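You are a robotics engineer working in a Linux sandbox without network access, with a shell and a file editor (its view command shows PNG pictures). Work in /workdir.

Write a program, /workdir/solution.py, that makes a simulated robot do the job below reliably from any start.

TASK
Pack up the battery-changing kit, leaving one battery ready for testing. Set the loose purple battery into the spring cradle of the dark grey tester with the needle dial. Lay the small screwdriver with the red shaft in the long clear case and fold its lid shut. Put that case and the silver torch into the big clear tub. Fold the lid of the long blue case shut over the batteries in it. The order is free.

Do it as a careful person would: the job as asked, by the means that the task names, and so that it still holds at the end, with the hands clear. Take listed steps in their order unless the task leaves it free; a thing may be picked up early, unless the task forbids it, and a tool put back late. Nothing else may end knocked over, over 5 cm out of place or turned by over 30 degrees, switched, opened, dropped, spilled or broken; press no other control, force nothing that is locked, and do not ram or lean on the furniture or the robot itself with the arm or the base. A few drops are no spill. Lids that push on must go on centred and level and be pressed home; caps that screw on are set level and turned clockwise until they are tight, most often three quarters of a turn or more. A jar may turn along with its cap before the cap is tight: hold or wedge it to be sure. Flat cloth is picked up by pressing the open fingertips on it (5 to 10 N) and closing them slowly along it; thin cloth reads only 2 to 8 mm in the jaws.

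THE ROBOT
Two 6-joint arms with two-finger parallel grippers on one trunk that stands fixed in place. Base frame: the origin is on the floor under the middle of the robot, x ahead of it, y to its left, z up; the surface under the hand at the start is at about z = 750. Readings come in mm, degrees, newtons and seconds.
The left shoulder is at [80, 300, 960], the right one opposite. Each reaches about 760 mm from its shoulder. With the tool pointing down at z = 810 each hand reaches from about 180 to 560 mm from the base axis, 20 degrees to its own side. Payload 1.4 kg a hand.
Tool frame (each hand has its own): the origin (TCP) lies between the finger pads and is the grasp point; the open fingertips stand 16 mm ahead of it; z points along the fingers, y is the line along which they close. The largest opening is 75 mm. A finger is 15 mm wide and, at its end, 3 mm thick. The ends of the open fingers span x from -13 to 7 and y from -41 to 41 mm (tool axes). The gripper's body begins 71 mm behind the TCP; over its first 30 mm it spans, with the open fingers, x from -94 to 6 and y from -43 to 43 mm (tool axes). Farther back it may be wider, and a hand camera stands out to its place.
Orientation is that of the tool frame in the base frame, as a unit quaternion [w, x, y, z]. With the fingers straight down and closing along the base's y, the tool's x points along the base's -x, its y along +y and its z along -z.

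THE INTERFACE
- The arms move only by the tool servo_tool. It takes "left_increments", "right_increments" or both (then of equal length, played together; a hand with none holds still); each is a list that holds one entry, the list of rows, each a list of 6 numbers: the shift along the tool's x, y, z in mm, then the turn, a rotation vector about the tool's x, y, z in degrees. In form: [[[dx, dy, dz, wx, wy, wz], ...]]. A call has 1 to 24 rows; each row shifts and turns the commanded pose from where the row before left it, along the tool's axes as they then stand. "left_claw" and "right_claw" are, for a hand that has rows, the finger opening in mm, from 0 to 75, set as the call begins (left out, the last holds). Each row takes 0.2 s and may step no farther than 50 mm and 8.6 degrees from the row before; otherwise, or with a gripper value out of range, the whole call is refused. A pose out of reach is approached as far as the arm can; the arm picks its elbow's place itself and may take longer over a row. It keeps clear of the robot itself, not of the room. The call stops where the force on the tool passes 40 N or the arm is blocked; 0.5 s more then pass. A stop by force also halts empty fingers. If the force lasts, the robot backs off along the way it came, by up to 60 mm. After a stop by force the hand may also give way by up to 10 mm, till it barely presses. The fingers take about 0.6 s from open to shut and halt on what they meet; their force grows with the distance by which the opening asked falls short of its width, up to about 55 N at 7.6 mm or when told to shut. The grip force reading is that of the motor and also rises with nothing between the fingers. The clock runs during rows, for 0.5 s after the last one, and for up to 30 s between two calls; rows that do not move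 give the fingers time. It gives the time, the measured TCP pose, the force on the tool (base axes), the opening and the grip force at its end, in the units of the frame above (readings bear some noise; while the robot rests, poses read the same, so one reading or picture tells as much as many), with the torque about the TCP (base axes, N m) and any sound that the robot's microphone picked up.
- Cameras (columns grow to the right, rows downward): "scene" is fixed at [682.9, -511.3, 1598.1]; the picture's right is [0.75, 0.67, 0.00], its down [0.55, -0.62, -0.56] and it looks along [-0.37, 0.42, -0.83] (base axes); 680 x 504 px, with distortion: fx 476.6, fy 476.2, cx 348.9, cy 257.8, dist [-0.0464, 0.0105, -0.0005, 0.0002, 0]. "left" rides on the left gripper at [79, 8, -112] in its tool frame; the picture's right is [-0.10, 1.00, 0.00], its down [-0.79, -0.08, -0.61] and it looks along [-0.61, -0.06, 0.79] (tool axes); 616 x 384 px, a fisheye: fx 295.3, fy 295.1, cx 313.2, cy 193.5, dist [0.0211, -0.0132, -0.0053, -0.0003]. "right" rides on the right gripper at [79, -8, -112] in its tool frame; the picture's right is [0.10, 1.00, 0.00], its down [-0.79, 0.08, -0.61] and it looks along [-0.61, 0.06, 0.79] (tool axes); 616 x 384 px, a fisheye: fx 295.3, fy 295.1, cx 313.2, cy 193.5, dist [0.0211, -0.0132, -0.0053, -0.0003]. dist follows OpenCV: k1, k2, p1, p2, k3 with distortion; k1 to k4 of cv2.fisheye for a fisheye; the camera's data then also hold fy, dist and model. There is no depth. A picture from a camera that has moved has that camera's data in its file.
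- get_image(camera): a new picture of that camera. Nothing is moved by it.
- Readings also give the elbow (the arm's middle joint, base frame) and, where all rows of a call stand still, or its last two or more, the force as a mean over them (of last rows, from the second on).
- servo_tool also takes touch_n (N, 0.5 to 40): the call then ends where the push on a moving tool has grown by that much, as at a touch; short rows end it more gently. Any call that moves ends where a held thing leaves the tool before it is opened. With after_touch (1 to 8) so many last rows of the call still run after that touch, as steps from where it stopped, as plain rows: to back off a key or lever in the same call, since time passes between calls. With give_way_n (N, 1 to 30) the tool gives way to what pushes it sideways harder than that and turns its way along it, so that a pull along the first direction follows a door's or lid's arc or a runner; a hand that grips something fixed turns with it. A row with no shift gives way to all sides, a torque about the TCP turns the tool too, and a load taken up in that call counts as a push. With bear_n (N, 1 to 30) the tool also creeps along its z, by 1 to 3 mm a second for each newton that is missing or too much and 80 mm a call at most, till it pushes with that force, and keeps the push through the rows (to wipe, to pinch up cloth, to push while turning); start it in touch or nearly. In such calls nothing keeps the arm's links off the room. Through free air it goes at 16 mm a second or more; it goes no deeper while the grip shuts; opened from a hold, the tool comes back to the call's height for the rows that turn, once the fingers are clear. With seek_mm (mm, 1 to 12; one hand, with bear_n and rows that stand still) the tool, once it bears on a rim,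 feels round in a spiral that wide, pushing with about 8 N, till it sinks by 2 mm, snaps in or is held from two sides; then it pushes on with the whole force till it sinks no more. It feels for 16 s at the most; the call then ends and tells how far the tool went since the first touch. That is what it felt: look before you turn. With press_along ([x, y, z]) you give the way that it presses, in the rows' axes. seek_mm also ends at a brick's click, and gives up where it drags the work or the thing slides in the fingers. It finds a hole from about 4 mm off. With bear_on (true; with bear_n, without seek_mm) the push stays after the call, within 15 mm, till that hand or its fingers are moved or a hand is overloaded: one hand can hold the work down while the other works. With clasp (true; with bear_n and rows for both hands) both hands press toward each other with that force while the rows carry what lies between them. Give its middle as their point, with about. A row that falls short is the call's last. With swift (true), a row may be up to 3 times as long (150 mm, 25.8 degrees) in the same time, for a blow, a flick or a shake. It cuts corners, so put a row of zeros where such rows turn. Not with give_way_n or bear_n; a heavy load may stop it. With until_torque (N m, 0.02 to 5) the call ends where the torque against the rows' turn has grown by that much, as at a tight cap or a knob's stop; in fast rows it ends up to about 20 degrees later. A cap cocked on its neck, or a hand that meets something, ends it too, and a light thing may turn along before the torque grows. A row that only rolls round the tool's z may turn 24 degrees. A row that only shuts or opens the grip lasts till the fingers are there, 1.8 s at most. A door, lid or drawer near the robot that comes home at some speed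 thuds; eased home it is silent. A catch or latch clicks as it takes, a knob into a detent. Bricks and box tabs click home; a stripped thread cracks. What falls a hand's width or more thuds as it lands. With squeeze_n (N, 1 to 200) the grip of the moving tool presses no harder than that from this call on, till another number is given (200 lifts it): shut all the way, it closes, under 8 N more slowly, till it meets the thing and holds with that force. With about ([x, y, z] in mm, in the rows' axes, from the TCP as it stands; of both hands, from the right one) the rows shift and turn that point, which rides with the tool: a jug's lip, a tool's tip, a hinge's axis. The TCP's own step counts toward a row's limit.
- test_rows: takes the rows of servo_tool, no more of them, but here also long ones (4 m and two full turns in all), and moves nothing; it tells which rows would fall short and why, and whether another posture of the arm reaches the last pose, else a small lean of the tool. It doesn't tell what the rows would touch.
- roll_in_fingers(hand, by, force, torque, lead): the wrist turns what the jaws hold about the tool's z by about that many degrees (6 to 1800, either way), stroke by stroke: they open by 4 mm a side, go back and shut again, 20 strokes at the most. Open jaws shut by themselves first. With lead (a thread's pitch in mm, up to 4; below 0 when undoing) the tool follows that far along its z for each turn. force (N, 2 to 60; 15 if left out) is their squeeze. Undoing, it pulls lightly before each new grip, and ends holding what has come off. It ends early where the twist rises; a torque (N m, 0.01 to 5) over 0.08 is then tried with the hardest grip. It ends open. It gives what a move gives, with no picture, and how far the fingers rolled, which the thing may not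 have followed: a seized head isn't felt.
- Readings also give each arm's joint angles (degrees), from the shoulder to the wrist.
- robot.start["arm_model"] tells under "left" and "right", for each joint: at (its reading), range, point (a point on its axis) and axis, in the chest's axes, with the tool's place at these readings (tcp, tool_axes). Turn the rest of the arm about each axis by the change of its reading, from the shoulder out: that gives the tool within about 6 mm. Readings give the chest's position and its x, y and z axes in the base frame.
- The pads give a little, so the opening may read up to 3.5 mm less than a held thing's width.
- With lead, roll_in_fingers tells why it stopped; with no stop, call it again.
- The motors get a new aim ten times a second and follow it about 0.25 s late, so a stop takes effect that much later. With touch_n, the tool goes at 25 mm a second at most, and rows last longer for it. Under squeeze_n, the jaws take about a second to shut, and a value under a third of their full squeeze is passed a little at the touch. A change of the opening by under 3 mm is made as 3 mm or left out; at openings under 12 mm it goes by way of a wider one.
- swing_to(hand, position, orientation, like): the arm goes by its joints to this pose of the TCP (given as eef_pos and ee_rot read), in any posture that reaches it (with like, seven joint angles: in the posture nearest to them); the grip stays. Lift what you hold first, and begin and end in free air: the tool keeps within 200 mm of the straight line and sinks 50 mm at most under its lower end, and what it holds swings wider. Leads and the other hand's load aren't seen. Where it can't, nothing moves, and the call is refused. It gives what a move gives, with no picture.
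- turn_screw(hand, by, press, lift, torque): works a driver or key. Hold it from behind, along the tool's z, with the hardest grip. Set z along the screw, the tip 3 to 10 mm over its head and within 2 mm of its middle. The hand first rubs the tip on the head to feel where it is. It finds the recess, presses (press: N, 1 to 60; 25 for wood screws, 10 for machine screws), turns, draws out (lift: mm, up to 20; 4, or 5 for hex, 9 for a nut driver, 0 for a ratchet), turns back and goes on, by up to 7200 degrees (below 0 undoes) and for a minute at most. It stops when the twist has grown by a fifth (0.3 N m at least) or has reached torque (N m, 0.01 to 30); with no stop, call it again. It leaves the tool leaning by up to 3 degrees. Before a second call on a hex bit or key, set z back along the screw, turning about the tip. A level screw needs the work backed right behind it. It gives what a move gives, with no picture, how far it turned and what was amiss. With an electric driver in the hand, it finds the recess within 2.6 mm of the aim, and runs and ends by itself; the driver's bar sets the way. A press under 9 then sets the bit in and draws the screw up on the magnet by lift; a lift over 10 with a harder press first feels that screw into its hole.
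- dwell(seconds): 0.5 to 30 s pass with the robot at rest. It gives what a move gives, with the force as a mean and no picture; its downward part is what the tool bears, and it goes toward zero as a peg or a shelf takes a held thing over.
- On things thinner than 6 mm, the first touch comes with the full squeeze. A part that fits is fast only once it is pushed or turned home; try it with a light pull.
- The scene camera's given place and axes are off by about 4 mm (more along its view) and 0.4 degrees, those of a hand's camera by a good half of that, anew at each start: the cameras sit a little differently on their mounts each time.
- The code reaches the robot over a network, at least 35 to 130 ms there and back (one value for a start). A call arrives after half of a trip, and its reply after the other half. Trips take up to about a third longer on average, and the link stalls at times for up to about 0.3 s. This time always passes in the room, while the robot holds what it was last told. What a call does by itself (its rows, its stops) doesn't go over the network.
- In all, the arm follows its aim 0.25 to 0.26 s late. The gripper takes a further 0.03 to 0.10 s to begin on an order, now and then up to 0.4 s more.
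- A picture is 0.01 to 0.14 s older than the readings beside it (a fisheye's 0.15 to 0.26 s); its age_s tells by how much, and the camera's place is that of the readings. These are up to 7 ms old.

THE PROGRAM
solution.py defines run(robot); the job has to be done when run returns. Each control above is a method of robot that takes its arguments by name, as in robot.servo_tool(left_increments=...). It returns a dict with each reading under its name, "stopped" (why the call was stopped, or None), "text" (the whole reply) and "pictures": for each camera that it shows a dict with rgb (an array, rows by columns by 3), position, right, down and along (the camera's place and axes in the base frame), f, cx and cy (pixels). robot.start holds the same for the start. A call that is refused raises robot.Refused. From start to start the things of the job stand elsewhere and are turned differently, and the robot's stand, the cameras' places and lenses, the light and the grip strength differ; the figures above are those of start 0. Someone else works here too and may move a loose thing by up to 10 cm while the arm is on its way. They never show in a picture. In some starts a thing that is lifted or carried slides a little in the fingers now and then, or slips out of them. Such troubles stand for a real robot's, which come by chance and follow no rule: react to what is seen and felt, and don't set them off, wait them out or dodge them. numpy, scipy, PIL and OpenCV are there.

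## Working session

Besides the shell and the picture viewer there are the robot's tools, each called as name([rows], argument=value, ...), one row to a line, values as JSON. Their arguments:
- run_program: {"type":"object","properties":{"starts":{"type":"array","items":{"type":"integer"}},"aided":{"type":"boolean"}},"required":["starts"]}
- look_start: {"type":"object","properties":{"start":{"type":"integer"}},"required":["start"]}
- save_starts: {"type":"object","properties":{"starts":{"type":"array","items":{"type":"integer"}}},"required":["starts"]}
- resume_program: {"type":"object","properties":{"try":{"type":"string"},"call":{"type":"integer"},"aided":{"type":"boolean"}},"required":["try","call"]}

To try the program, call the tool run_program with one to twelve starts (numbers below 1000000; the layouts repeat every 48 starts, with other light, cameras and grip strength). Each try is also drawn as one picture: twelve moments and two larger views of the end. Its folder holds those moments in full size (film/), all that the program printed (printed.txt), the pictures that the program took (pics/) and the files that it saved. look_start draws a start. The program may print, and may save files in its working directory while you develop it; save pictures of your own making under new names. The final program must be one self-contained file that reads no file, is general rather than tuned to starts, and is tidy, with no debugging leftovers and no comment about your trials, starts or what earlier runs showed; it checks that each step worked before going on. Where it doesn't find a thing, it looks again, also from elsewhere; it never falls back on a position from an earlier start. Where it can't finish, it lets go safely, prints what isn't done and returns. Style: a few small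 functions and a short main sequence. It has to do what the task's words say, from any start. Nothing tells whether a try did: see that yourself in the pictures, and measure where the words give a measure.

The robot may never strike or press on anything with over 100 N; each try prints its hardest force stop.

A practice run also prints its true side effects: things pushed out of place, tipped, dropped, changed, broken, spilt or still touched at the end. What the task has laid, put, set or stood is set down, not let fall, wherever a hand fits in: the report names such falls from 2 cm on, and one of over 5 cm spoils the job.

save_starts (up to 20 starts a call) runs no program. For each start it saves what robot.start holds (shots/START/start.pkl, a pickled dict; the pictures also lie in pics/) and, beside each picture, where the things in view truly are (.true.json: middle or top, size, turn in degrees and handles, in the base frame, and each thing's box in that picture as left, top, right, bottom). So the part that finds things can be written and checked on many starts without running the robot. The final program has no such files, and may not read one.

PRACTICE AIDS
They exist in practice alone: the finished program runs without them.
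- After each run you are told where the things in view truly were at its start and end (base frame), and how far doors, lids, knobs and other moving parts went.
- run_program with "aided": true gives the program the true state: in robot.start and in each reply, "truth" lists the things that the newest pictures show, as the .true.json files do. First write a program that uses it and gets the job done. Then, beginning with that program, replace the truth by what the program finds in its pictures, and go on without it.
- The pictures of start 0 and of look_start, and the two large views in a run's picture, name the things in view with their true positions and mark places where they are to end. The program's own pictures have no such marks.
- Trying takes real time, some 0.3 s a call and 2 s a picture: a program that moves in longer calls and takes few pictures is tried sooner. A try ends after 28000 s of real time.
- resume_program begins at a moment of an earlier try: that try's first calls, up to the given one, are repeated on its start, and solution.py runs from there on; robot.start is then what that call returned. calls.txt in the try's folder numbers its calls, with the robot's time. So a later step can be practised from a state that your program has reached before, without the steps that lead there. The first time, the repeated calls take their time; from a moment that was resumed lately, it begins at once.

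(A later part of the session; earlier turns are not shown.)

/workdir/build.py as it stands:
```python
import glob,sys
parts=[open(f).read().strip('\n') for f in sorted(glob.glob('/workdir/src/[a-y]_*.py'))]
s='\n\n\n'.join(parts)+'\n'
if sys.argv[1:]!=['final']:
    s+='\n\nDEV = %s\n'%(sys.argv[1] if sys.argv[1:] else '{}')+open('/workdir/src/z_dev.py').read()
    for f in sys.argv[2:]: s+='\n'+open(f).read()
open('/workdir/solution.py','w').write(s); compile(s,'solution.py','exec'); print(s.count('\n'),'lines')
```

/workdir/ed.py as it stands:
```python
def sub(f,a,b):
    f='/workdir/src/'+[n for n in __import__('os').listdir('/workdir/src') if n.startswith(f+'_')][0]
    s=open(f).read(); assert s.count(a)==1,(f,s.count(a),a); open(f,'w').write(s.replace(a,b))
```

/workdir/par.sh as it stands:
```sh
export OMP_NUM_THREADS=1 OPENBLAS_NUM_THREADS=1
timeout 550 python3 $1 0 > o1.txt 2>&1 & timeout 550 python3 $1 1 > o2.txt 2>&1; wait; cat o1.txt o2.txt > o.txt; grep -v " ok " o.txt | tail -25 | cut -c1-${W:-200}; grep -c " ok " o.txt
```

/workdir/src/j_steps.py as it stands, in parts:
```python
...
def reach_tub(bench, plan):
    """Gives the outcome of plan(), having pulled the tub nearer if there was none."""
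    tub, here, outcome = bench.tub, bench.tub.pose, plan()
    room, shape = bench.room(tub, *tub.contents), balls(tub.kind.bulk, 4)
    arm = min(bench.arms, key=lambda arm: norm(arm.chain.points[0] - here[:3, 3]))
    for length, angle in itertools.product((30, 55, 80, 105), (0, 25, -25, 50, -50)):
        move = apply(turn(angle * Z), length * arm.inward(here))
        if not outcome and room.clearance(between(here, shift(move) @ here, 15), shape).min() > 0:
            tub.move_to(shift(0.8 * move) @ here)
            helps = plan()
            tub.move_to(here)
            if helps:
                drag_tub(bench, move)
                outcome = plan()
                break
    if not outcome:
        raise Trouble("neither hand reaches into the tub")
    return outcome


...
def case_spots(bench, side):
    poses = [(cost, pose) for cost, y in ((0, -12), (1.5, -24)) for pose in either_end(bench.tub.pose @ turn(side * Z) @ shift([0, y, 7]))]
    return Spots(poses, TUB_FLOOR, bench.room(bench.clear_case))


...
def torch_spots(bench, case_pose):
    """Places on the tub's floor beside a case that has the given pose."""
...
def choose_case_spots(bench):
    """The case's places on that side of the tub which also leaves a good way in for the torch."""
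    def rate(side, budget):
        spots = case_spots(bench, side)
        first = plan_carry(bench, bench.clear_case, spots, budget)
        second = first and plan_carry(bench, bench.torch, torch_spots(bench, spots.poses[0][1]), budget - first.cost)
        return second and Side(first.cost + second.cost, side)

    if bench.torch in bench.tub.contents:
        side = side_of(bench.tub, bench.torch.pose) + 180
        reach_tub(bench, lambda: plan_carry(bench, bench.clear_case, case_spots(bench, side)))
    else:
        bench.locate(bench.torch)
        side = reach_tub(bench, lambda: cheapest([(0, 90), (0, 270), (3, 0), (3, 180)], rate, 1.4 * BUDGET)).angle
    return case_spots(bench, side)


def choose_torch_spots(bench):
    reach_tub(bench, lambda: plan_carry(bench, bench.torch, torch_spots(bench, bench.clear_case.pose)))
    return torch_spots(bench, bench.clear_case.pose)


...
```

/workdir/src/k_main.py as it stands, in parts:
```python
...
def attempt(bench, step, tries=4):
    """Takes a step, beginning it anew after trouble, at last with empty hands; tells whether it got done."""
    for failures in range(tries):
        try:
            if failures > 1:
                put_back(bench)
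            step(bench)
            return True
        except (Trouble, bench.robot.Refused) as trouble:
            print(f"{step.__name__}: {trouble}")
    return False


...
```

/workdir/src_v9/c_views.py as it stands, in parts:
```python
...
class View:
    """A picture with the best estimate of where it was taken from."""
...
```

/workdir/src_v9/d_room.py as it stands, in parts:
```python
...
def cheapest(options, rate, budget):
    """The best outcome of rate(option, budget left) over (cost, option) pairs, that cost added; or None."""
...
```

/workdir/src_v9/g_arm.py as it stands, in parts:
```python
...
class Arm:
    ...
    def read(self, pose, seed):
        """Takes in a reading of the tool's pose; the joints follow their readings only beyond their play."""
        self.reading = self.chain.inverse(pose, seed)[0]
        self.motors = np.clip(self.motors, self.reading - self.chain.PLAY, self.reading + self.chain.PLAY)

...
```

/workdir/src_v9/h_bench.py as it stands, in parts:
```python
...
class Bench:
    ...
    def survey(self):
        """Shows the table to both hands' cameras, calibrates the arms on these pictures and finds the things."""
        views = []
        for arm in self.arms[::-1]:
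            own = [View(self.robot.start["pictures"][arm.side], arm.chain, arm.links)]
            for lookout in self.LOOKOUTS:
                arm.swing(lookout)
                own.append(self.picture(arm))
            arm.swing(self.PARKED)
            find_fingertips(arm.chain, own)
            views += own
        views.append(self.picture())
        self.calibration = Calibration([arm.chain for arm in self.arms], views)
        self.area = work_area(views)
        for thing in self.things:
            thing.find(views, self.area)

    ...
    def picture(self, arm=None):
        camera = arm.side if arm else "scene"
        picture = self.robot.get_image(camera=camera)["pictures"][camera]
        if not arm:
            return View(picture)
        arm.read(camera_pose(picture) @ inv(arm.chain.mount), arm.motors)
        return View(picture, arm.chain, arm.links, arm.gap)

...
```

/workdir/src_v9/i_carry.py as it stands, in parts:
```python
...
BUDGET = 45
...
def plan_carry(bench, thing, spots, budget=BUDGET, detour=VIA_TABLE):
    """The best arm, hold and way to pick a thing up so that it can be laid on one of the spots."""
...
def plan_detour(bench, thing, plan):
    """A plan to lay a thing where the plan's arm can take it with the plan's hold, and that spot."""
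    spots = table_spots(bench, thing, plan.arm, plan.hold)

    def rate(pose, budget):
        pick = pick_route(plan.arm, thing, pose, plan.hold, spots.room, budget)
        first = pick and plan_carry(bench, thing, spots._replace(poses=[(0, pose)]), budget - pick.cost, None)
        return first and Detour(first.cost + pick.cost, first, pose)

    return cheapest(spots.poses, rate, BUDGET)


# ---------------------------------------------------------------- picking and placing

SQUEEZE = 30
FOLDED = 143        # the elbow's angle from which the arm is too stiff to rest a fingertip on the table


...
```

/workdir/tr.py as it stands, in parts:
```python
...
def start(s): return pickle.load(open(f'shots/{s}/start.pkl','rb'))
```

```bash
cd /workdir && pkill -f t86.py; sleep 1; pkill -f t86.py; sleep 1; pkill -f t86.py; sleep 1; pkill -f t86.py; sleep 1; pkill -f t86.py; python3 - <<'E'
exec(open('ed.py').read())
sub('h','''            own = [View(self.robot.start["pictures"][arm.side], arm.chain, arm.links)]
''','''            own = [self.picture(arm)]
''')
sub('k','''        except (Trouble, bench.robot.Refused) as trouble:
''','''        except Exception as trouble:
''')
sub('i','''    return cheapest(spots.poses, rate, BUDGET)

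''','''    return cheapest(spots.poses, rate, BUDGET)


def can_carry(bench, thing, spots):
    plan = plan_carry(bench, thing, spots)
    return plan and (plan.route.goal is not None or plan_detour(bench, thing, plan))

''')
sub('j','''    """Gives the outcome of plan(), having pulled the tub nearer if there was none."""''','''    """Gives the outcome of plan(); if there is none, first slides the tub nearer, or else out of the way."""''')
sub('j','''(0, 25, -25, 50, -50)):''','''(0, 25, -25, 50, -50, 180, 120, -120)):''')
sub('j','''    reach_tub(bench, lambda: plan_carry(bench, bench.torch, torch_spots(bench, bench.clear_case.pose)))''','''    reach_tub(bench, lambda: can_carry(bench, bench.torch, torch_spots(bench, bench.clear_case.pose)))''')
sub('j','''        reach_tub(bench, lambda: plan_carry(bench, bench.clear_case, case_spots(bench, side)))''','''        reach_tub(bench, lambda: can_carry(bench, bench.clear_case, case_spots(bench, side)))''')
E
cat src/a_geometry.py | sed -n 1,95p; ps aux | grep t86 | head -3; WHO=tub REP=2 python3 t86.py 0 41
```

```text
"""Packs up the battery-changing kit and leaves one battery in the tester.

Lengths are in mm, angles in degrees, poses are 4 x 4 matrices in the base frame.
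"""
import functools
import itertools
from typing import NamedTuple

import cv2
import numpy as np
from scipy import sparse
from scipy.optimize import least_squares
from scipy.spatial import cKDTree
from scipy.spatial.transform import Rotation

TABLE = 750.0
X, Y, Z = np.eye(3)
inv, norm = np.linalg.inv, np.linalg.norm


class Trouble(Exception):
    """A step did not work out; the message says how."""


# ---------------------------------------------------------------- geometry

def turn(vector):
    """The pose that turns by a rotation vector."""
    result = np.eye(4)
    result[:3, :3] = cv2.Rodrigues(np.radians(np.asarray(vector, float)))[0]
    return result


def shift(vector):
    result = np.eye(4)
    result[:3, 3] = vector
    return result


def step_pose(step):
    return shift(step[:3]) @ turn(step[3:])


def angles(pose):
    """The rotation vector of a pose."""
    return np.degrees(Rotation.from_matrix(pose[:3, :3]).as_rotvec())


def difference(pose, other):
    """The shift and the turn, along the base's axes, that lead from other to pose."""
    return np.r_[pose[:3, 3] - other[:3, 3], angles(pose[:3, :3] @ other[:3, :3].T)]


def nudged(pose, change):
    """The pose after a shift and a turn along the base's axes; undoes difference."""
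    result = turn(change[3:]) @ pose
    result[:3, 3] = pose[:3, 3] + change[:3]
    return result


def frame(axes, origin):
    u, _, v = np.linalg.svd(np.array(axes, float).T)
    result = shift(origin)
    result[:3, :3] = u @ v
    return result


def apply(pose, points):
    return np.asarray(points) @ pose[:3, :3].T + pose[:3, 3]


def flat_pose(x, y, yaw):
    """The pose of a thing that lies on the table."""
    return shift([x, y, TABLE]) @ turn(yaw * Z)


def heading(vector):
    return np.degrees(np.arctan2(vector[1], vector[0]))


def unit(vectors):
    return vectors / norm(vectors, axis=-1, keepdims=True)


def lattice(xs, ys, zs):
    return np.stack(np.meshgrid(xs, ys, zs, indexing="ij"), -1).reshape(-1, 3).astype(float)


def between(start, end, pace, turn_pace=6.0):
    """Poses on the straight line from start to end, the last one being end."""
    change = difference(end, start)
    count = int(np.ceil(max(norm(change[:3]) / pace, norm(change[3:]) / turn_pace, 1)))
    return [nudged(start, change * (i + 1) / count) for i in range(count)]


agent     6213  0.0  0.0   4320  2648 ?        S    23:11   0:00 grep t86
41 ok to [ 514. -194.] gap 28 blue case clear:l 0 0 clear:r 0 2 torch:r 1 1 cpu 5
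41 ok to [ 382. -192.] gap 12 torch clear:l 0 0 clear:r 0 2 DRAG54 1 torch:r 2 1 DRAG54 1 cpu 88
```

```bash
cd /workdir && bash par.sh fake.py; python3 build.py "dict(states=1)"
```

```text
48
1977 lines
```

run_program(starts=[143,144,145,146,147,148,149,150,151,152,153,154], aided=true)

```text
start 143: the program ran to its end; ended at 372 s after 259 calls; force stops 0; side effects: none; picture: runs/054_start143/film.png
truly, at the start (base frame, mm): doubtful battery middle [663.0, 173.0, 757.0], turned 111.0 degrees; tester cradle top [604.0, 61.0, 760.0], turned -90.0 degrees; small screwdriver middle [295.0, 43.0, 757.0], turned 120.0 degrees; clear case top [449.0, 120.0, 754.0], turned -125.0 degrees; clear case lid middle [484.0, 95.0, 804.0], turned to 95.0 degrees (shut 0.0, open 95.0); clear case middle [449.0, 120.0, 759.0], turned -125.0 degrees; clear plastic tub middle [544.0, -162.0, 808.0], turned 91.0 degrees; torch middle [324.0, -303.0, 772.0], turned -123.0 degrees; blue case lid middle [483.0, -426.0, 808.0], turned to 90.0 degrees (shut 0.0, open 95.0); new battery middle [420.0, -360.0, 761.0], turned -88.0 degrees; new battery middle [436.0, -362.0, 761.0], turned -91.0 degrees; new battery middle [453.0, -368.0, 761.0], turned 94.0 degrees; blue case middle [440.0, -426.0, 760.0], turned -90.0 degrees; tester cradle spring middle [604.0, 86.0, 767.0], slid to -0.0 (shut 0.0, open 6.0); notebook middle [630.0, -530.0, 756.0], turned -6.0 degrees; test button middle [628.0, 64.0, 773.0], slid to -0.0 (shut 0.0, open 3.0)
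truly, at the end (base frame, mm): doubtful battery middle [607.0, 49.0, 767.0], turned -89.0 degrees; tester cradle top [606.0, 49.0, 760.0], turned -89.0 degrees; small screwdriver middle [535.0, -167.0, 769.0], turned -91.0 degrees; clear case top [559.0, -163.0, 764.0], turned 89.0 degrees; clear case lid middle [558.0, -163.0, 784.0], turned to -0.0 degrees (shut 0.0, open 95.0); clear case middle [559.0, -163.0, 769.0], turned 89.0 degrees; clear plastic tub middle [544.0, -162.0, 808.0], turned 91.0 degrees; torch middle [492.0, -151.0, 776.0], turned -88.0 degrees; blue case lid middle [439.0, -426.0, 775.0], turned to -0.0 degrees (shut 0.0, open 95.0); blue case middle [440.0, -426.0, 760.0], turned -90.0 degrees; new battery middle [420.0, -360.0, 761.0], turned -88.0 degrees; new battery middle [436.0, -362.0, 761.0], turned -91.0 degrees; new battery middle [453.0, -368.0, 761.0], turned 94.0 degrees; yellow duster middle [523.0, -792.0, 751.0], its own corners [[413.0, -699.0, 751.0], [428.0, -896.0, 752.0], [626.0, -881.0, 752.0], [611.0, -685.0, 752.0]], 100% lying open
truly, parts that move: clear case lid turns from 0 (shut) to 95 (open) degrees: 95 at the start, -0 to 95 on the way, -0 at the end; blue case lid turns from 0 (shut) to 95 (open) degrees: 90 at the start, -0 to 90 on the way, -0 at the end; tester cradle spring slides from 0 (shut) to 6 (open) mm: -0 at the start, -0 to 3.5 on the way, 2.8 at the end; test button slides from 0 (shut) to 3 (open) mm: -0 at the start, -0 to -0 on the way, -0 at the end; reverse button slides from 0 (shut) to 2 (open) mm: -0 at the start, -0 to -0 on the way, -0 at the end; forward button slides from 0 (shut) to 2 (open) mm: -0 at the start, -0 to -0 on the way, -0 at the end; tester needle turns from -50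 (shut) to 50 (open) degrees: -50 at the start, -50 to -50 on the way, -50 at the end; pink case lid turns from 0 (shut) to 95 (open) degrees: -0 at the start, -0 to -0 on the way, -0 at the end

start 144: the program ran to its end; ended at 361 s after 265 calls; force stops 0; side effects: none; picture: runs/054_start144/film.png
truly, at the start (base frame, mm): doubtful battery middle [603.0, 101.0, 757.0], turned -147.0 degrees; tester cradle top [604.0, 23.0, 760.0], turned -90.0 degrees; small screwdriver middle [365.0, -2.0, 757.0], turned -176.0 degrees; clear case top [434.0, 161.0, 754.0], turned -77.0 degrees; clear case lid middle [476.0, 171.0, 804.0], turned to 95.0 degrees (shut 0.0, open 95.0); clear case middle [434.0, 161.0, 759.0], turned -77.0 degrees; clear plastic tub middle [480.0, -194.0, 808.0], turned -90.0 degrees; torch middle [277.0, -273.0, 772.0], turned -105.0 degrees; blue case lid middle [483.0, -464.0, 808.0], turned to 90.0 degrees (shut 0.0, open 95.0); new battery middle [420.0, -398.0, 761.0], turned -88.0 degrees; new battery middle [436.0, -400.0, 761.0], turned -91.0 degrees; new battery middle [453.0, -406.0, 761.0], turned 94.0 degrees; blue case middle [440.0, -464.0, 760.0], turned -90.0 degrees; notebook middle [630.0, -480.0, 756.0], turned -6.0 degrees; test button middle [628.0, 26.0, 773.0], slid to -0.0 (shut 0.0, open 3.0); plush bee middle [717.0, 467.0, 778.0]
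truly, at the end (base frame, mm): doubtful battery middle [604.0, 16.0, 767.0], turned -91.0 degrees; tester cradle top [603.0, 17.0, 760.0], turned -90.0 degrees; small screwdriver middle [478.0, -190.0, 765.0], turned -176.0 degrees; clear case top [480.0, -183.0, 758.0], turned 2.0 degrees; clear case lid middle [480.0, -183.0, 778.0], turned to -0.0 degrees (shut 0.0, open 95.0); clear case middle [480.0, -183.0, 763.0], turned 2.0 degrees; clear plastic tub middle [480.0, -194.0, 808.0], turned -90.0 degrees; torch middle [476.0, -259.0, 776.0], turned 0.0 degrees; blue case lid middle [439.0, -464.0, 775.0], turned to -0.0 degrees (shut 0.0, open 95.0); blue case middle [440.0, -464.0, 760.0], turned -90.0 degrees; new battery middle [420.0, -398.0, 761.0], turned -88.0 degrees; new battery middle [436.0, -400.0, 761.0], turned -91.0 degrees; new battery middle [453.0, -406.0, 761.0], turned 94.0 degrees; yellow duster middle [523.0, -742.0, 751.0], its own corners [[413.0, -649.0, 751.0], [428.0, -846.0, 752.0], [626.0, -831.0, 752.0], [611.0, -635.0, 752.0]], 100% lying open
truly, parts that move: clear case lid turns from 0 (shut) to 95 (open) degrees: 95 at the start, -0 to 95 on the way, -0 at the end; blue case lid turns from 0 (shut) to 95 (open) degrees: 90 at the start, -0 to 90 on the way, -0 at the end; test button slides from 0 (shut) to 3 (open) mm: -0 at the start, -0 to -0 on the way, -0 at the end; reverse button slides from 0 (shut) to 2 (open) mm: -0 at the start, -0 to -0 on the way, -0 at the end; forward button slides from 0 (shut) to 2 (open) mm: -0 at the start, -0 to -0 on the way, -0 at the end; tester cradle spring slides from 0 (shut) to 6 (open) mm: -0 at the start, -0 to 3.5 on the way, 2.8 at the end; tester needle turns from -50 (shut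) to 50 (open) degrees: -50 at the start, -50 to -50 on the way, -50 at the end

start 145: the program ran to its end; ended at 307 s after 225 calls; force stops 0; side effects: none; picture: runs/054_start145/film.png
truly, at the start (base frame, mm): doubtful battery middle [548.0, 366.0, 757.0], turned 98.0 degrees; tester cradle top [554.0, 212.0, 760.0], turned -90.0 degrees; small screwdriver middle [232.0, 246.0, 757.0], turned 94.0 degrees; clear case top [366.0, 250.0, 754.0], turned 58.0 degrees; clear case lid middle [330.0, 273.0, 804.0], turned to 95.0 degrees (shut 0.0, open 95.0); clear case middle [366.0, 250.0, 759.0], turned 58.0 degrees; clear plastic tub middle [430.0, -5.0, 808.0], turned -90.0 degrees; torch middle [250.0, -3.0, 772.0], turned 90.0 degrees; blue case lid middle [433.0, -275.0, 808.0], turned to 90.0 degrees (shut 0.0, open 95.0); blue case middle [390.0, -275.0, 760.0], turned -90.0 degrees; new battery middle [403.0, -217.0, 761.0], turned 94.0 degrees; new battery middle [386.0, -211.0, 761.0], turned -91.0 degrees; new battery middle [370.0, -209.0, 761.0], turned -88.0 degrees; notebook middle [580.0, -430.0, 756.0], turned -6.0 degrees; remote control middle [562.0, 640.0, 763.0], turned -86.0 degrees; plastic pot plant middle [564.0, 734.0, 823.0], turned -90.0 degrees
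truly, at the end (base frame, mm): doubtful battery middle [558.0, 202.0, 767.0], turned -89.0 degrees; tester cradle top [557.0, 202.0, 760.0], turned -88.0 degrees; small screwdriver middle [431.0, -25.0, 765.0], turned -2.0 degrees; clear case top [430.0, -18.0, 758.0], turned 0.0 degrees; clear case lid middle [430.0, -18.0, 778.0], turned to -0.0 degrees (shut 0.0, open 95.0); clear case middle [430.0, -18.0, 763.0], turned 0.0 degrees; clear plastic tub middle [430.0, -5.0, 808.0], turned -90.0 degrees; torch middle [432.0, 56.0, 776.0], turned 180.0 degrees; blue case lid middle [389.0, -275.0, 775.0], turned to -0.0 degrees (shut 0.0, open 95.0); yellow duster middle [473.0, -692.0, 751.0], its own corners [[363.0, -599.0, 751.0], [378.0, -796.0, 752.0], [576.0, -781.0, 752.0], [561.0, -585.0, 752.0]], 100% lying open; blue case middle [390.0, -275.0, 760.0], turned -90.0 degrees; remote control middle [562.0, 640.0, 763.0], turned -86.0 degrees; plastic pot plant middle [564.0, 734.0, 823.0], turned -90.0 degrees; new battery middle [370.0, -209.0, 761.0], turned -88.0 degrees; reverse button middle [596.0, 634.0, 777.0], slid to -0.0 (shut 0.0, open 2.0); forward button middle [595.0, 651.0, 777.0], slid to -0.0 (shut 0.0, open 2.0)
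truly, parts that move: clear case lid turns from 0 (shut) to 95 (open) degrees: 95 at the start, -0 to 95 on the way, -0 at the end; blue case lid turns from 0 (shut) to 95 (open) degrees: 90 at the start, -0 to 90 on the way, -0 at the end; tester cradle spring slides from 0 (shut) to 6 (open) mm: -0 at the start, -0 to 3.6 on the way, 2.8 at the end; test button slides from 0 (shut) to 3 (open) mm: -0 at the start, -0 to -0 on the way, -0 at the end; tester needle turns from -50 (shut) to 50 (open) degrees: -50 at the start, -50 to -50 on the way, -50 at the end; pink case lid turns from 0 (shut) to 95 (open) degrees: -0 at the start, -0 to -0 on the way, -0 at the end; reverse button slides from 0 (shut) to 2 (open) mm: -0 at the start, -0 to -0 on the way, -0 at the end; forward button slides from 0 (shut) to 2 (open) mm: -0 at the start, -0 to -0 on the way, -0 at the end
stow_case: the clear case slipped out of the fingers

start 146: the program ran to its end; ended at 370 s after 259 calls; force stops 0; side effects: none; picture: runs/054_start146/film.png
truly, at the start (base frame, mm): doubtful battery middle [597.0, 215.0, 757.0], turned -172.0 degrees; tester cradle top [654.0, 106.0, 760.0], turned -90.0 degrees; small screwdriver middle [372.0, 181.0, 757.0], turned 69.0 degrees; clear case top [487.0, 257.0, 754.0], turned -80.0 degrees; clear case lid middle [529.0, 265.0, 804.0], turned to 95.0 degrees (shut 0.0, open 95.0); clear case middle [487.0, 257.0, 759.0], turned -80.0 degrees; clear plastic tub middle [587.0, -113.0, 808.0], turned 88.0 degrees; torch middle [314.0, -159.0, 772.0], turned 84.0 degrees; blue case lid middle [533.0, -381.0, 808.0], turned to 90.0 degrees (shut 0.0, open 95.0); new battery middle [470.0, -315.0, 761.0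], turned -88.0 degrees; new battery middle [486.0, -317.0, 761.0], turned -91.0 degrees; new battery middle [503.0, -323.0, 761.0], turned 94.0 degrees; blue case middle [490.0, -381.0, 760.0], turned -90.0 degrees; notebook middle [680.0, -480.0, 756.0], turned -6.0 degrees; test button middle [678.0, 109.0, 773.0], slid to -0.0 (shut 0.0, open 3.0); battery tester middle [690.0, 109.0, 764.0], turned -90.0 degrees
truly, at the end (base frame, mm): doubtful battery middle [662.0, 98.0, 767.0], turned -90.0 degrees; tester cradle top [662.0, 98.0, 760.0], turned -89.0 degrees; small screwdriver middle [587.0, -111.0, 770.0], turned -92.0 degrees; clear case top [612.0, -114.0, 770.0], turned -92.0 degrees; clear case lid middle [606.0, -114.0, 789.0], turned to -0.0 degrees (shut 0.0, open 95.0); clear case middle [611.0, -114.0, 775.0], turned -92.0 degrees; clear plastic tub middle [589.0, -113.0, 808.0], turned 87.0 degrees; torch middle [533.0, -113.0, 776.0], turned -94.0 degrees; blue case lid middle [489.0, -381.0, 775.0], turned to -0.0 degrees (shut 0.0, open 95.0); blue case middle [490.0, -381.0, 760.0], turned -90.0 degrees; new battery middle [470.0, -315.0, 761.0], turned -88.0 degrees; new battery middle [486.0, -317.0, 761.0], turned -91.0 degrees; yellow duster middle [573.0, -742.0, 751.0], its own corners [[463.0, -649.0, 751.0], [478.0, -846.0, 752.0], [676.0, -831.0, 752.0], [661.0, -635.0, 752.0]], 100% lying open
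truly, parts that move: clear case lid turns from 0 (shut) to 95 (open) degrees: 95 at the start, -0 to 95 on the way, -0 at the end; blue case lid turns from 0 (shut) to 95 (open) degrees: 90 at the start, -0 to 90 on the way, -0 at the end; test button slides from 0 (shut) to 3 (open) mm: -0 at the start, -0 to -0 on the way, -0 at the end; reverse button slides from 0 (shut) to 2 (open) mm: -0 at the start, -0 to -0 on the way, -0 at the end; tester cradle spring slides from 0 (shut) to 6 (open) mm: -0 at the start, -0 to 3.6 on the way, 2.8 at the end; forward button slides from 0 (shut) to 2 (open) mm: -0 at the start, -0 to -0 on the way, -0 at the end; tester needle turns from -50 (shut) to 50 (open) degrees: -50 at the start, -50 to -50 on the way, -50 at the end; pink case lid turns from 0 (shut) to 95 (open) degrees: -0 at the start, -0 to -0 on the way, -0 at the end

start 147: the program ran to its end; ended at 413 s after 282 calls; force stops 0; side effects: none; picture: runs/054_start147/film.png
truly, at the start (base frame, mm): doubtful battery middle [478.0, 113.0, 757.0], turned 160.0 degrees; tester cradle top [604.0, 80.0, 760.0], turned -90.0 degrees; small screwdriver middle [264.0, 170.0, 757.0], turned 74.0 degrees; clear case top [389.0, 206.0, 754.0], turned -84.0 degrees; clear case lid middle [432.0, 211.0, 804.0], turned to 95.0 degrees (shut 0.0, open 95.0); clear case middle [389.0, 206.0, 759.0], turned -84.0 degrees; clear plastic tub middle [507.0, -127.0, 808.0], turned 88.0 degrees; torch middle [292.0, -289.0, 772.0], turned -96.0 degrees; blue case lid middle [483.0, -407.0, 808.0], turned to 90.0 degrees (shut 0.0, open 95.0); new battery middle [420.0, -341.0, 761.0], turned -88.0 degrees; new battery middle [436.0, -343.0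, 761.0], turned -91.0 degrees; new battery middle [453.0, -349.0, 761.0], turned 94.0 degrees; blue case middle [440.0, -407.0, 760.0], turned -90.0 degrees; test button middle [628.0, 83.0, 773.0], slid to -0.0 (shut 0.0, open 3.0); remote control middle [612.0, 540.0, 763.0], turned -86.0 degrees; battery tester middle [640.0, 83.0, 764.0], turned -90.0 degrees
truly, at the end (base frame, mm): doubtful battery middle [606.0, 72.0, 767.0], turned -90.0 degrees; tester cradle top [605.0, 72.0, 760.0], turned -89.0 degrees; small screwdriver middle [538.0, -136.0, 765.0], turned -180.0 degrees; clear case top [507.0, -113.0, 759.0], turned 179.0 degrees; clear case lid middle [507.0, -113.0, 780.0], turned to -0.0 degrees (shut 0.0, open 95.0); clear case middle [507.0, -113.0, 765.0], turned 179.0 degrees; clear plastic tub middle [507.0, -127.0, 808.0], turned 88.0 degrees; torch middle [504.0, -192.0, 776.0], turned -1.0 degrees; blue case lid middle [439.0, -407.0, 775.0], turned to -0.0 degrees (shut 0.0, open 95.0); blue case middle [440.0, -407.0, 760.0], turned -90.0 degrees; new battery middle [420.0, -341.0, 761.0], turned -88.0 degrees; new battery middle [436.0, -343.0, 761.0], turned -91.0 degrees; new battery middle [453.0, -349.0, 761.0], turned 94.0 degrees; yellow duster middle [523.0, -792.0, 751.0], its own corners [[413.0, -699.0, 751.0], [428.0, -896.0, 752.0], [626.0, -881.0, 752.0], [611.0, -685.0, 752.0]], 100% lying open
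truly, parts that move: clear case lid turns from 0 (shut) to 95 (open) degrees: 95 at the start, -0 to 95 on the way, -0 at the end; blue case lid turns from 0 (shut) to 95 (open) degrees: 90 at the start, -0 to 90 on the way, -0 at the end; test button slides from 0 (shut) to 3 (open) mm: -0 at the start, -0 to -0 on the way, -0 at the end; forward button slides from 0 (shut) to 2 (open) mm: -0 at the start, -0 to -0 on the way, -0 at the end; reverse button slides from 0 (shut) to 2 (open) mm: -0 at the start, -0 to -0 on the way, -0 at the end; tester cradle spring slides from 0 (shut) to 6 (open) mm: -0 at the start, -0 to 3.5 on the way, 2.8 at the end; tester needle turns from -50 (shut) to 50 (open) degrees: -50 at the start, -50 to -50 on the way, -50 at the end; pink case lid turns from 0 (shut) to 95 (open) degrees: -0 at the start, -0 to -0 on the way, -0 at the end
stow_case: the clear case slipped out of the fingers
stow_case: the clear case is not where it was

start 148: the program ran to its end; ended at 376 s after 265 calls; force stops 0; side effects: none; picture: runs/054_start148/film.png
truly, at the start (base frame, mm): doubtful battery middle [709.0, 162.0, 757.0], turned 178.0 degrees; tester cradle top [654.0, -13.0, 760.0], turned -90.0 degrees; small screwdriver middle [401.0, -96.0, 757.0], turned 129.0 degrees; clear case top [431.0, 119.0, 754.0], turned -68.0 degrees; clear case lid middle [471.0, 135.0, 804.0], turned to 95.0 degrees (shut 0.0, open 95.0); clear case middle [431.0, 119.0, 759.0], turned -68.0 degrees; clear plastic tub middle [642.0, -234.0, 808.0], turned 0.0 degrees; torch middle [410.0, -276.0, 772.0], turned 98.0 degrees; blue case lid middle [533.0, -500.0, 808.0], turned to 90.0 degrees (shut 0.0, open 95.0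); new battery middle [470.0, -434.0, 761.0], turned -88.0 degrees; new battery middle [486.0, -436.0, 761.0], turned -91.0 degrees; new battery middle [503.0, -442.0, 761.0], turned 94.0 degrees; blue case middle [490.0, -500.0, 760.0], turned -90.0 degrees; remote control middle [662.0, 540.0, 763.0], turned -86.0 degrees; notebook middle [680.0, -530.0, 756.0], turned -6.0 degrees; plush bee middle [767.0, 417.0, 778.0]
truly, at the end (base frame, mm): doubtful battery middle [665.0, -20.0, 767.0], turned -90.0 degrees; tester cradle top [664.0, -20.0, 760.0], turned -89.0 degrees; small screwdriver middle [634.0, -236.0, 765.0], turned -91.0 degrees; clear case top [657.0, -234.0, 760.0], turned 88.0 degrees; clear case lid middle [657.0, -234.0, 780.0], turned to -0.0 degrees (shut 0.0, open 95.0); clear case middle [657.0, -234.0, 765.0], turned 88.0 degrees; clear plastic tub middle [642.0, -234.0, 808.0], turned 0.0 degrees; torch middle [587.0, -235.0, 776.0], turned 90.0 degrees; blue case lid middle [489.0, -500.0, 775.0], turned to -0.0 degrees (shut 0.0, open 95.0); blue case middle [490.0, -500.0, 760.0], turned -90.0 degrees; new battery middle [470.0, -434.0, 761.0], turned -88.0 degrees; new battery middle [486.0, -436.0, 761.0], turned -91.0 degrees; new battery middle [503.0, -442.0, 761.0], turned 94.0 degrees
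truly, parts that move: clear case lid turns from 0 (shut) to 95 (open) degrees: 95 at the start, -0 to 95 on the way, -0 at the end; blue case lid turns from 0 (shut) to 95 (open) degrees: 90 at the start, -0 to 90 on the way, -0 at the end; test button slides from 0 (shut) to 3 (open) mm: -0 at the start, -0 to -0 on the way, -0 at the end; reverse button slides from 0 (shut) to 2 (open) mm: -0 at the start, -0 to -0 on the way, -0 at the end; forward button slides from 0 (shut) to 2 (open) mm: -0 at the start, -0 to -0 on the way, -0 at the end; tester cradle spring slides from 0 (shut) to 6 (open) mm: -0 at the start, -0 to 3.7 on the way, 2.8 at the end; tester needle turns from -50 (shut) to 50 (open) degrees: -50 at the start, -50 to -50 on the way, -50 at the end

start 149: the program ran to its end; ended at 346 s after 248 calls; force stops 0; side effects: none; picture: runs/054_start149/film.png
truly, at the start (base frame, mm): doubtful battery middle [556.0, 414.0, 757.0], turned 77.0 degrees; tester cradle top [654.0, 301.0, 760.0], turned -90.0 degrees; small screwdriver middle [340.0, 357.0, 757.0], turned 75.0 degrees; clear case top [492.0, 329.0, 754.0], turned -175.0 degrees; clear case lid middle [496.0, 286.0, 804.0], turned to 95.0 degrees (shut 0.0, open 95.0); clear case middle [492.0, 329.0, 759.0], turned -175.0 degrees; clear plastic tub middle [612.0, 75.0, 808.0], turned 86.0 degrees; torch middle [329.0, 44.0, 772.0], turned 72.0 degrees; blue case lid middle [533.0, -186.0, 808.0], turned to 90.0 degrees (shut 0.0, open 95.0); blue case middle [490.0, -186.0, 760.0], turned -90.0 degrees; new battery middle [470.0, -120.0, 761.0], turned -88.0 degrees; new battery middle [486.0, -122.0, 761.0], turned -91.0 degrees; new battery middle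 [503.0, -128.0, 761.0], turned 94.0 degrees; notebook middle [680.0, -430.0, 756.0], turned -6.0 degrees
truly, at the end (base frame, mm): doubtful battery middle [656.0, 295.0, 767.0], turned -88.0 degrees; tester cradle top [655.0, 295.0, 760.0], turned -88.0 degrees; small screwdriver middle [616.0, 53.0, 770.0], turned 88.0 degrees; clear case top [641.0, 73.0, 775.0], turned -92.0 degrees; clear case lid middle [631.0, 73.0, 793.0], turned to -0.0 degrees (shut 0.0, open 95.0); clear case middle [639.0, 73.0, 780.0], turned -92.0 degrees; clear plastic tub middle [614.0, 74.0, 808.0], turned 86.0 degrees; torch middle [567.0, 65.0, 776.0], turned 84.0 degrees; blue case lid middle [489.0, -186.0, 775.0], turned to -0.0 degrees (shut 0.0, open 95.0); yellow duster middle [573.0, -692.0, 751.0], its own corners [[463.0, -599.0, 751.0], [478.0, -796.0, 752.0], [676.0, -781.0, 752.0], [661.0, -585.0, 752.0]], 100% lying open
truly, parts that move: clear case lid turns from 0 (shut) to 95 (open) degrees: 95 at the start, -0 to 95.1 on the way, -0 at the end; blue case lid turns from 0 (shut) to 95 (open) degrees: 90 at the start, -0 to 90 on the way, -0 at the end; tester cradle spring slides from 0 (shut) to 6 (open) mm: -0 at the start, -0 to 3.6 on the way, 2.8 at the end; test button slides from 0 (shut) to 3 (open) mm: -0 at the start, -0 to -0 on the way, -0 at the end; reverse button slides from 0 (shut) to 2 (open) mm: -0 at the start, -0 to -0 on the way, -0 at the end; forward button slides from 0 (shut) to 2 (open) mm: -0 at the start, -0 to -0 on the way, -0 at the end; tester needle turns from -50 (shut) to 50 (open) degrees: -50 at the start, -50 to -50 on the way, -50 at the end; pink case lid turns from 0 (shut) to 95 (open) degrees: -0 at the start,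 -0 to -0 on the way, -0 at the end
stow_torch: the torch is not where it was

start 150: the program ran to its end; ended at 366 s after 268 calls; force stops 0; side effects: none; picture: runs/054_start150/film.png
truly, at the start (base frame, mm): doubtful battery middle [592.0, 212.0, 757.0], turned 136.0 degrees; tester cradle top [604.0, 50.0, 760.0], turned -90.0 degrees; small screwdriver middle [266.0, 118.0, 757.0], turned -106.0 degrees; clear case top [380.0, 154.0, 754.0], turned -90.0 degrees; clear case lid middle [423.0, 154.0, 804.0], turned to 95.0 degrees (shut 0.0, open 95.0); clear case middle [380.0, 154.0, 759.0], turned -90.0 degrees; clear plastic tub middle [535.0, -150.0, 808.0], turned -1.0 degrees; torch middle [290.0, -203.0, 772.0], turned -83.0 degrees; blue case lid middle [483.0, -437.0, 808.0], turned to 90.0 degrees (shut 0.0, open 95.0); new battery middle [420.0, -371.0, 761.0], turned -88.0 degrees; new battery middle [436.0, -373.0, 761.0], turned -91.0 degrees; new battery middle [453.0, -379.0, 761.0], turned 94.0 degrees; blue case middle [440.0, -437.0, 760.0], turned -90.0 degrees; notebook middle [630.0, -480.0, 756.0], turned -6.0 degrees; tester cradle spring middle [604.0, 75.0, 767.0], slid to -0.0 (shut 0.0, open 6.0); test button middle [628.0, 53.0, 773.0], slid to -0.0 (shut 0.0, open 3.0)
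truly, at the end (base frame, mm): doubtful battery middle [607.0, 43.0, 767.0], turned -88.0 degrees; tester cradle top [606.0, 43.0, 760.0], turned -88.0 degrees; small screwdriver middle [530.0, -152.0, 765.0], turned 90.0 degrees; clear case top [522.0, -152.0, 758.0], turned 89.0 degrees; clear case lid middle [523.0, -152.0, 778.0], turned to -0.0 degrees (shut 0.0, open 95.0); clear case middle [522.0, -152.0, 763.0], turned 89.0 degrees; clear plastic tub middle [534.0, -153.0, 808.0], turned -2.0 degrees; torch middle [599.0, -151.0, 776.0], turned -90.0 degrees; blue case lid middle [439.0, -437.0, 775.0], turned to -0.0 degrees (shut 0.0, open 95.0); blue case middle [440.0, -437.0, 760.0], turned -90.0 degrees; new battery middle [420.0, -371.0, 761.0], turned -88.0 degrees; new battery middle [436.0, -373.0, 761.0], turned -91.0 degrees; new battery middle [453.0, -379.0, 761.0], turned 94.0 degrees; yellow duster middle [523.0, -742.0, 751.0], its own corners [[413.0, -649.0, 751.0], [428.0, -846.0, 752.0], [626.0, -831.0, 752.0], [611.0, -635.0, 752.0]], 100% lying open
truly, parts that move: clear case lid turns from 0 (shut) to 95 (open) degrees: 95 at the start, -0 to 95 on the way, -0 at the end; blue case lid turns from 0 (shut) to 95 (open) degrees: 90 at the start, -0 to 90 on the way, -0 at the end; tester cradle spring slides from 0 (shut) to 6 (open) mm: -0 at the start, -0 to 3.5 on the way, 2.8 at the end; test button slides from 0 (shut) to 3 (open) mm: -0 at the start, -0 to -0 on the way, -0 at the end; reverse button slides from 0 (shut) to 2 (open) mm: -0 at the start, -0 to -0 on the way, -0 at the end; forward button slides from 0 (shut) to 2 (open) mm: -0 at the start, -0 to -0 on the way, -0 at the end; tester needle turns from -50 (shut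) to 50 (open) degrees: -50 at the start, -50 to -50 on the way, -50 at the end; pink case lid turns from 0 (shut) to 95 (open) degrees: -0 at the start, -0 to -0 on the way, -0 at the end

start 151: the program ran to its end; ended at 353 s after 251 calls; force stops 0; side effects: none; picture: runs/054_start151/film.png
truly, at the start (base frame, mm): doubtful battery middle [629.0, 302.0, 757.0], turned 158.0 degrees; tester cradle top [604.0, 184.0, 760.0], turned -90.0 degrees; small screwdriver middle [294.0, 148.0, 757.0], turned 82.0 degrees; clear case top [456.0, 273.0, 754.0], turned 178.0 degrees; clear case lid middle [455.0, 230.0, 804.0], turned to 95.0 degrees (shut 0.0, open 95.0); clear case middle [456.0, 273.0, 759.0], turned 178.0 degrees; clear plastic tub middle [514.0, -20.0, 808.0], turned -177.0 degrees; torch middle [280.0, -140.0, 772.0], turned 113.0 degrees; blue case lid middle [483.0, -303.0, 808.0], turned to 90.0 degrees (shut 0.0, open 95.0); blue case middle [440.0, -303.0, 760.0], turned -90.0 degrees; new battery middle [420.0, -237.0, 761.0], turned -88.0 degrees; new battery middle [436.0, -239.0, 761.0], turned -91.0 degrees; new battery middle [453.0, -245.0, 761.0], turned 94.0 degrees; tester cradle spring middle [604.0, 209.0, 767.0], slid to -0.0 (shut 0.0, open 6.0); test button middle [628.0, 187.0, 773.0], slid to -0.0 (shut 0.0, open 3.0); battery tester middle [640.0, 187.0, 764.0], turned -90.0 degrees
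truly, at the end (base frame, mm): doubtful battery middle [605.0, 181.0, 767.0], turned -89.0 degrees; tester cradle top [606.0, 181.0, 760.0], turned -89.0 degrees; small screwdriver middle [503.0, 9.0, 765.0], turned 94.0 degrees; clear case top [527.0, -19.0, 759.0], turned 94.0 degrees; clear case lid middle [527.0, -19.0, 779.0], turned to -0.0 degrees (shut 0.0, open 95.0); clear case middle [527.0, -19.0, 765.0], turned 94.0 degrees; clear plastic tub middle [514.0, -20.0, 808.0], turned -177.0 degrees; torch middle [461.0, -28.0, 776.0], turned 92.0 degrees; blue case lid middle [439.0, -303.0, 775.0], turned to -0.0 degrees (shut 0.0, open 95.0); blue case middle [440.0, -303.0, 760.0], turned -90.0 degrees; yellow duster middle [523.0, -792.0, 751.0], its own corners [[413.0, -699.0, 751.0], [428.0, -896.0, 752.0], [626.0, -881.0, 752.0], [611.0, -685.0, 752.0]], 100% lying open; new battery middle [420.0, -237.0, 761.0], turned -88.0 degrees
truly, parts that move: clear case lid turns from 0 (shut) to 95 (open) degrees: 95 at the start, -0 to 95 on the way, -0 at the end; blue case lid turns from 0 (shut) to 95 (open) degrees: 90 at the start, -0 to 90 on the way, -0 at the end; tester cradle spring slides from 0 (shut) to 6 (open) mm: -0 at the start, -0 to 3.6 on the way, 2.8 at the end; test button slides from 0 (shut) to 3 (open) mm: -0 at the start, -0 to -0 on the way, -0 at the end; reverse button slides from 0 (shut) to 2 (open) mm: -0 at the start, -0 to -0 on the way, -0 at the end; forward button slides from 0 (shut) to 2 (open) mm: -0 at the start, -0 to -0 on the way, -0 at the end; tester needle turns from -50 (shut) to 50 (open) degrees: -50 at the start, -50 to -50 on the way, -50 at the end; pink case lid turns from 0 (shut) to 95 (open) degrees: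 -0 at the start, -0 to -0 on the way, -0 at the end

start 152: the program ran to its end; ended at 348 s after 238 calls; force stops 0; side effects: none; picture: runs/054_start152/film.png
truly, at the start (base frame, mm): doubtful battery middle [607.0, 369.0, 757.0], turned -88.0 degrees; tester cradle top [554.0, 148.0, 760.0], turned -90.0 degrees; small screwdriver middle [354.0, 98.0, 757.0], turned 175.0 degrees; clear case top [395.0, 238.0, 754.0], turned 95.0 degrees; clear case lid middle [352.0, 235.0, 804.0], turned to 95.0 degrees (shut 0.0, open 95.0); clear case middle [395.0, 238.0, 759.0], turned 95.0 degrees; clear plastic tub middle [430.0, -69.0, 808.0], turned -90.0 degrees; torch middle [228.0, -56.0, 772.0], turned 73.0 degrees; blue case lid middle [433.0, -339.0, 808.0], turned to 90.0 degrees (shut 0.0, open 95.0); new battery middle [403.0, -281.0, 761.0], turned 94.0 degrees; new battery middle [386.0, -275.0, 761.0], turned -91.0 degrees; new battery middle [370.0, -273.0, 761.0], turned -88.0 degrees; blue case middle [390.0, -339.0, 760.0], turned -90.0 degrees; notebook middle [580.0, -480.0, 756.0], turned -6.0 degrees; remote control middle [562.0, 590.0, 763.0], turned -86.0 degrees; plush bee middle [667.0, 467.0, 778.0]
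truly, at the end (base frame, mm): doubtful battery middle [554.0, 138.0, 767.0], turned -88.0 degrees; tester cradle top [554.0, 138.0, 760.0], turned -87.0 degrees; small screwdriver middle [442.0, -72.0, 767.0], turned 2.0 degrees; clear case top [430.0, -98.0, 766.0], turned 2.0 degrees; clear case lid middle [430.0, -93.0, 786.0], turned to -0.0 degrees (shut 0.0, open 95.0); clear case middle [430.0, -96.0, 772.0], turned 2.0 degrees; clear plastic tub middle [430.0, -69.0, 808.0], turned -90.0 degrees; torch middle [423.0, -16.0, 776.0], turned -2.0 degrees; blue case lid middle [389.0, -339.0, 775.0], turned to -0.0 degrees (shut 0.0, open 95.0); blue case middle [390.0, -339.0, 760.0], turned -90.0 degrees; yellow duster middle [473.0, -742.0, 751.0], its own corners [[363.0, -649.0, 751.0], [378.0, -846.0, 752.0], [576.0, -831.0, 752.0], [561.0, -635.0, 752.0]], 100% lying open; new battery middle [370.0, -273.0, 761.0], turned -88.0 degrees; new battery middle [386.0, -275.0, 761.0], turned -91.0 degrees; new battery middle [403.0, -281.0, 761.0], turned 94.0 degrees; notebook middle [580.0, -480.0, 756.0], turned -6.0 degrees
truly, parts that move: clear case lid turns from 0 (shut) to 95 (open) degrees: 95 at the start, -0 to 95 on the way, -0 at the end; blue case lid turns from 0 (shut) to 95 (open) degrees: 90 at the start, -0 to 90 on the way, -0 at the end; test button slides from 0 (shut) to 3 (open) mm: -0 at the start, -0 to -0 on the way, -0 at the end; tester cradle spring slides from 0 (shut) to 6 (open) mm: -0 at the start, -0 to 3.6 on the way, 2.8 at the end; reverse button slides from 0 (shut) to 2 (open) mm: -0 at the start, -0 to -0 on the way, -0 at the end; forward button slides from 0 (shut) to 2 (open) mm: -0 at the start, -0 to -0 on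 the way, -0 at the end; tester needle turns from -50 (shut) to 50 (open) degrees: -50 at the start, -50 to -50 on the way, -50 at the end; pink case lid turns from 0 (shut) to 95 (open) degrees: -0 at the start, -0 to -0 on the way, -0 at the end

start 153: the program ran to its end; ended at 303 s after 216 calls; force stops 0; side effects: none; picture: runs/054_start153/film.png
truly, at the start (base frame, mm): doubtful battery middle [515.0, 384.0, 757.0], turned 61.0 degrees; tester cradle top [554.0, 292.0, 760.0], turned -90.0 degrees; small screwdriver middle [240.0, 350.0, 757.0], turned 68.0 degrees; clear case top [368.0, 351.0, 754.0], turned 79.0 degrees; clear case lid middle [326.0, 360.0, 804.0], turned to 95.0 degrees (shut 0.0, open 95.0); clear case middle [368.0, 351.0, 759.0], turned 79.0 degrees; clear plastic tub middle [516.0, 71.0, 808.0], turned 176.0 degrees; torch middle [212.0, 110.0, 772.0], turned -89.0 degrees; blue case lid middle [433.0, -195.0, 808.0], turned to 90.0 degrees (shut 0.0, open 95.0); blue case middle [390.0, -195.0, 760.0], turned -90.0 degrees; new battery middle [403.0, -137.0, 761.0], turned 94.0 degrees; new battery middle [386.0, -131.0, 761.0], turned -91.0 degrees; new battery middle [370.0, -129.0, 761.0], turned -88.0 degrees; notebook middle [580.0, -430.0, 756.0], turned -6.0 degrees; remote control middle [562.0, 640.0, 763.0], turned -86.0 degrees; yellow duster middle [473.0, -692.0, 751.0], its own corners [[363.0, -599.0, 751.0], [378.0, -796.0, 752.0], [576.0, -781.0, 752.0], [561.0, -585.0, 752.0]], 100% lying open
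truly, at the end (base frame, mm): doubtful battery middle [556.0, 281.0, 767.0], turned -86.0 degrees; tester cradle top [555.0, 281.0, 760.0], turned -86.0 degrees; small screwdriver middle [545.0, 66.0, 765.0], turned -94.0 degrees; clear case top [524.0, 70.0, 758.0], turned 86.0 degrees; clear case lid middle [525.0, 70.0, 778.0], turned to -0.0 degrees (shut 0.0, open 95.0); clear case middle [524.0, 70.0, 763.0], turned 86.0 degrees; clear plastic tub middle [516.0, 71.0, 808.0], turned 176.0 degrees; torch middle [456.0, 70.0, 776.0], turned 87.0 degrees; blue case lid middle [389.0, -195.0, 775.0], turned to -0.0 degrees (shut 0.0, open 95.0); yellow duster middle [473.0, -692.0, 751.0], its own corners [[363.0, -599.0, 751.0], [378.0, -796.0, 752.0], [576.0, -781.0, 752.0], [561.0, -585.0, 752.0]], 100% lying open
truly, parts that move: clear case lid turns from 0 (shut) to 95 (open) degrees: 95 at the start, -0 to 95 on the way, -0 at the end; blue case lid turns from 0 (shut) to 95 (open) degrees: 90 at the start, -0 to 90 on the way, -0 at the end; tester cradle spring slides from 0 (shut) to 6 (open) mm: -0 at the start, -0 to 3.5 on the way, 2.8 at the end; test button slides from 0 (shut) to 3 (open) mm: -0 at the start, -0 to -0 on the way, -0 at the end; reverse button slides from 0 (shut) to 2 (open) mm: -0 at the start, -0 to -0 on the way, -0 at the end; tester needle turns from -50 (shut) to 50 (open) degrees: -50 at the start, -50 to -50 on the way, -50 at the end; pink case lid turns from 0 (shut) to 95 (open) degrees: -0 at the start, -0 to -0 on the way, -0 at the end

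start 154: the program ran to its end; ended at 457 s after 301 calls; force stops 0; side effects: none; picture: runs/054_start154/film.png
truly, at the start (base frame, mm): doubtful battery middle [621.0, 303.0, 757.0], turned -149.0 degrees; tester cradle top [654.0, 96.0, 760.0], turned -90.0 degrees; small screwdriver middle [429.0, 110.0, 757.0], turned -83.0 degrees; clear case top [433.0, 238.0, 754.0], turned -177.0 degrees; clear case lid middle [435.0, 195.0, 804.0], turned to 95.0 degrees (shut 0.0, open 95.0); clear case middle [433.0, 238.0, 759.0], turned -177.0 degrees; clear plastic tub middle [530.0, -121.0, 808.0], turned -90.0 degrees; torch middle [330.0, -148.0, 772.0], turned -109.0 degrees; blue case lid middle [533.0, -391.0, 808.0], turned to 90.0 degrees (shut 0.0, open 95.0); new battery middle [470.0, -325.0, 761.0], turned -88.0 degrees; new battery middle [486.0, -327.0, 761.0], turned -91.0 degrees; new battery middle [503.0, -333.0, 761.0], turned 94.0 degrees; blue case middle [490.0, -391.0, 760.0], turned -90.0 degrees; notebook middle [680.0, -480.0, 756.0], turned -6.0 degrees; test button middle [678.0, 99.0, 773.0], slid to -0.0 (shut 0.0, open 3.0); battery tester middle [690.0, 99.0, 764.0], turned -90.0 degrees
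truly, at the end (base frame, mm): doubtful battery middle [660.0, 90.0, 767.0], turned -90.0 degrees; tester cradle top [659.0, 90.0, 760.0], turned -89.0 degrees; small screwdriver middle [550.0, -144.0, 770.0], turned -83.0 degrees; clear case top [540.0, -121.0, 763.0], turned 90.0 degrees; clear case lid middle [541.0, -121.0, 783.0], turned to -0.0 degrees (shut 0.0, open 95.0); clear case middle [540.0, -121.0, 768.0], turned 90.0 degrees; clear plastic tub middle [530.0, -121.0, 808.0], turned -90.0 degrees; torch middle [470.0, -118.0, 775.0], turned -91.0 degrees; blue case lid middle [489.0, -391.0, 775.0], turned to -0.0 degrees (shut 0.0, open 95.0); blue case middle [490.0, -391.0, 760.0], turned -90.0 degrees; new battery middle [470.0, -325.0, 761.0], turned -88.0 degrees; new battery middle [486.0, -327.0, 761.0], turned -91.0 degrees
truly, parts that move: clear case lid turns from 0 (shut) to 95 (open) degrees: 95 at the start, -0 to 95 on the way, -0 at the end; blue case lid turns from 0 (shut) to 95 (open) degrees: 90 at the start, -0 to 90 on the way, -0 at the end; test button slides from 0 (shut) to 3 (open) mm: -0 at the start, -0 to -0 on the way, -0 at the end; reverse button slides from 0 (shut) to 2 (open) mm: -0 at the start, -0 to -0 on the way, -0 at the end; forward button slides from 0 (shut) to 2 (open) mm: -0 at the start, -0 to -0 on the way, -0 at the end; tester cradle spring slides from 0 (shut) to 6 (open) mm: -0 at the start, -0 to 3.6 on the way, 2.8 at the end; tester needle turns from -50 (shut) to 50 (open) degrees: -50 at the start, -50 to -50 on the way, -50 at the end; pink case lid turns from 0 (shut) to 95 (open) degrees: -0 at the start, -0 to -0 on the way, -0 at the end
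stow_case: the clear case slipped out of the fingers
stow_case: the clear case slipped out of the fingers
```

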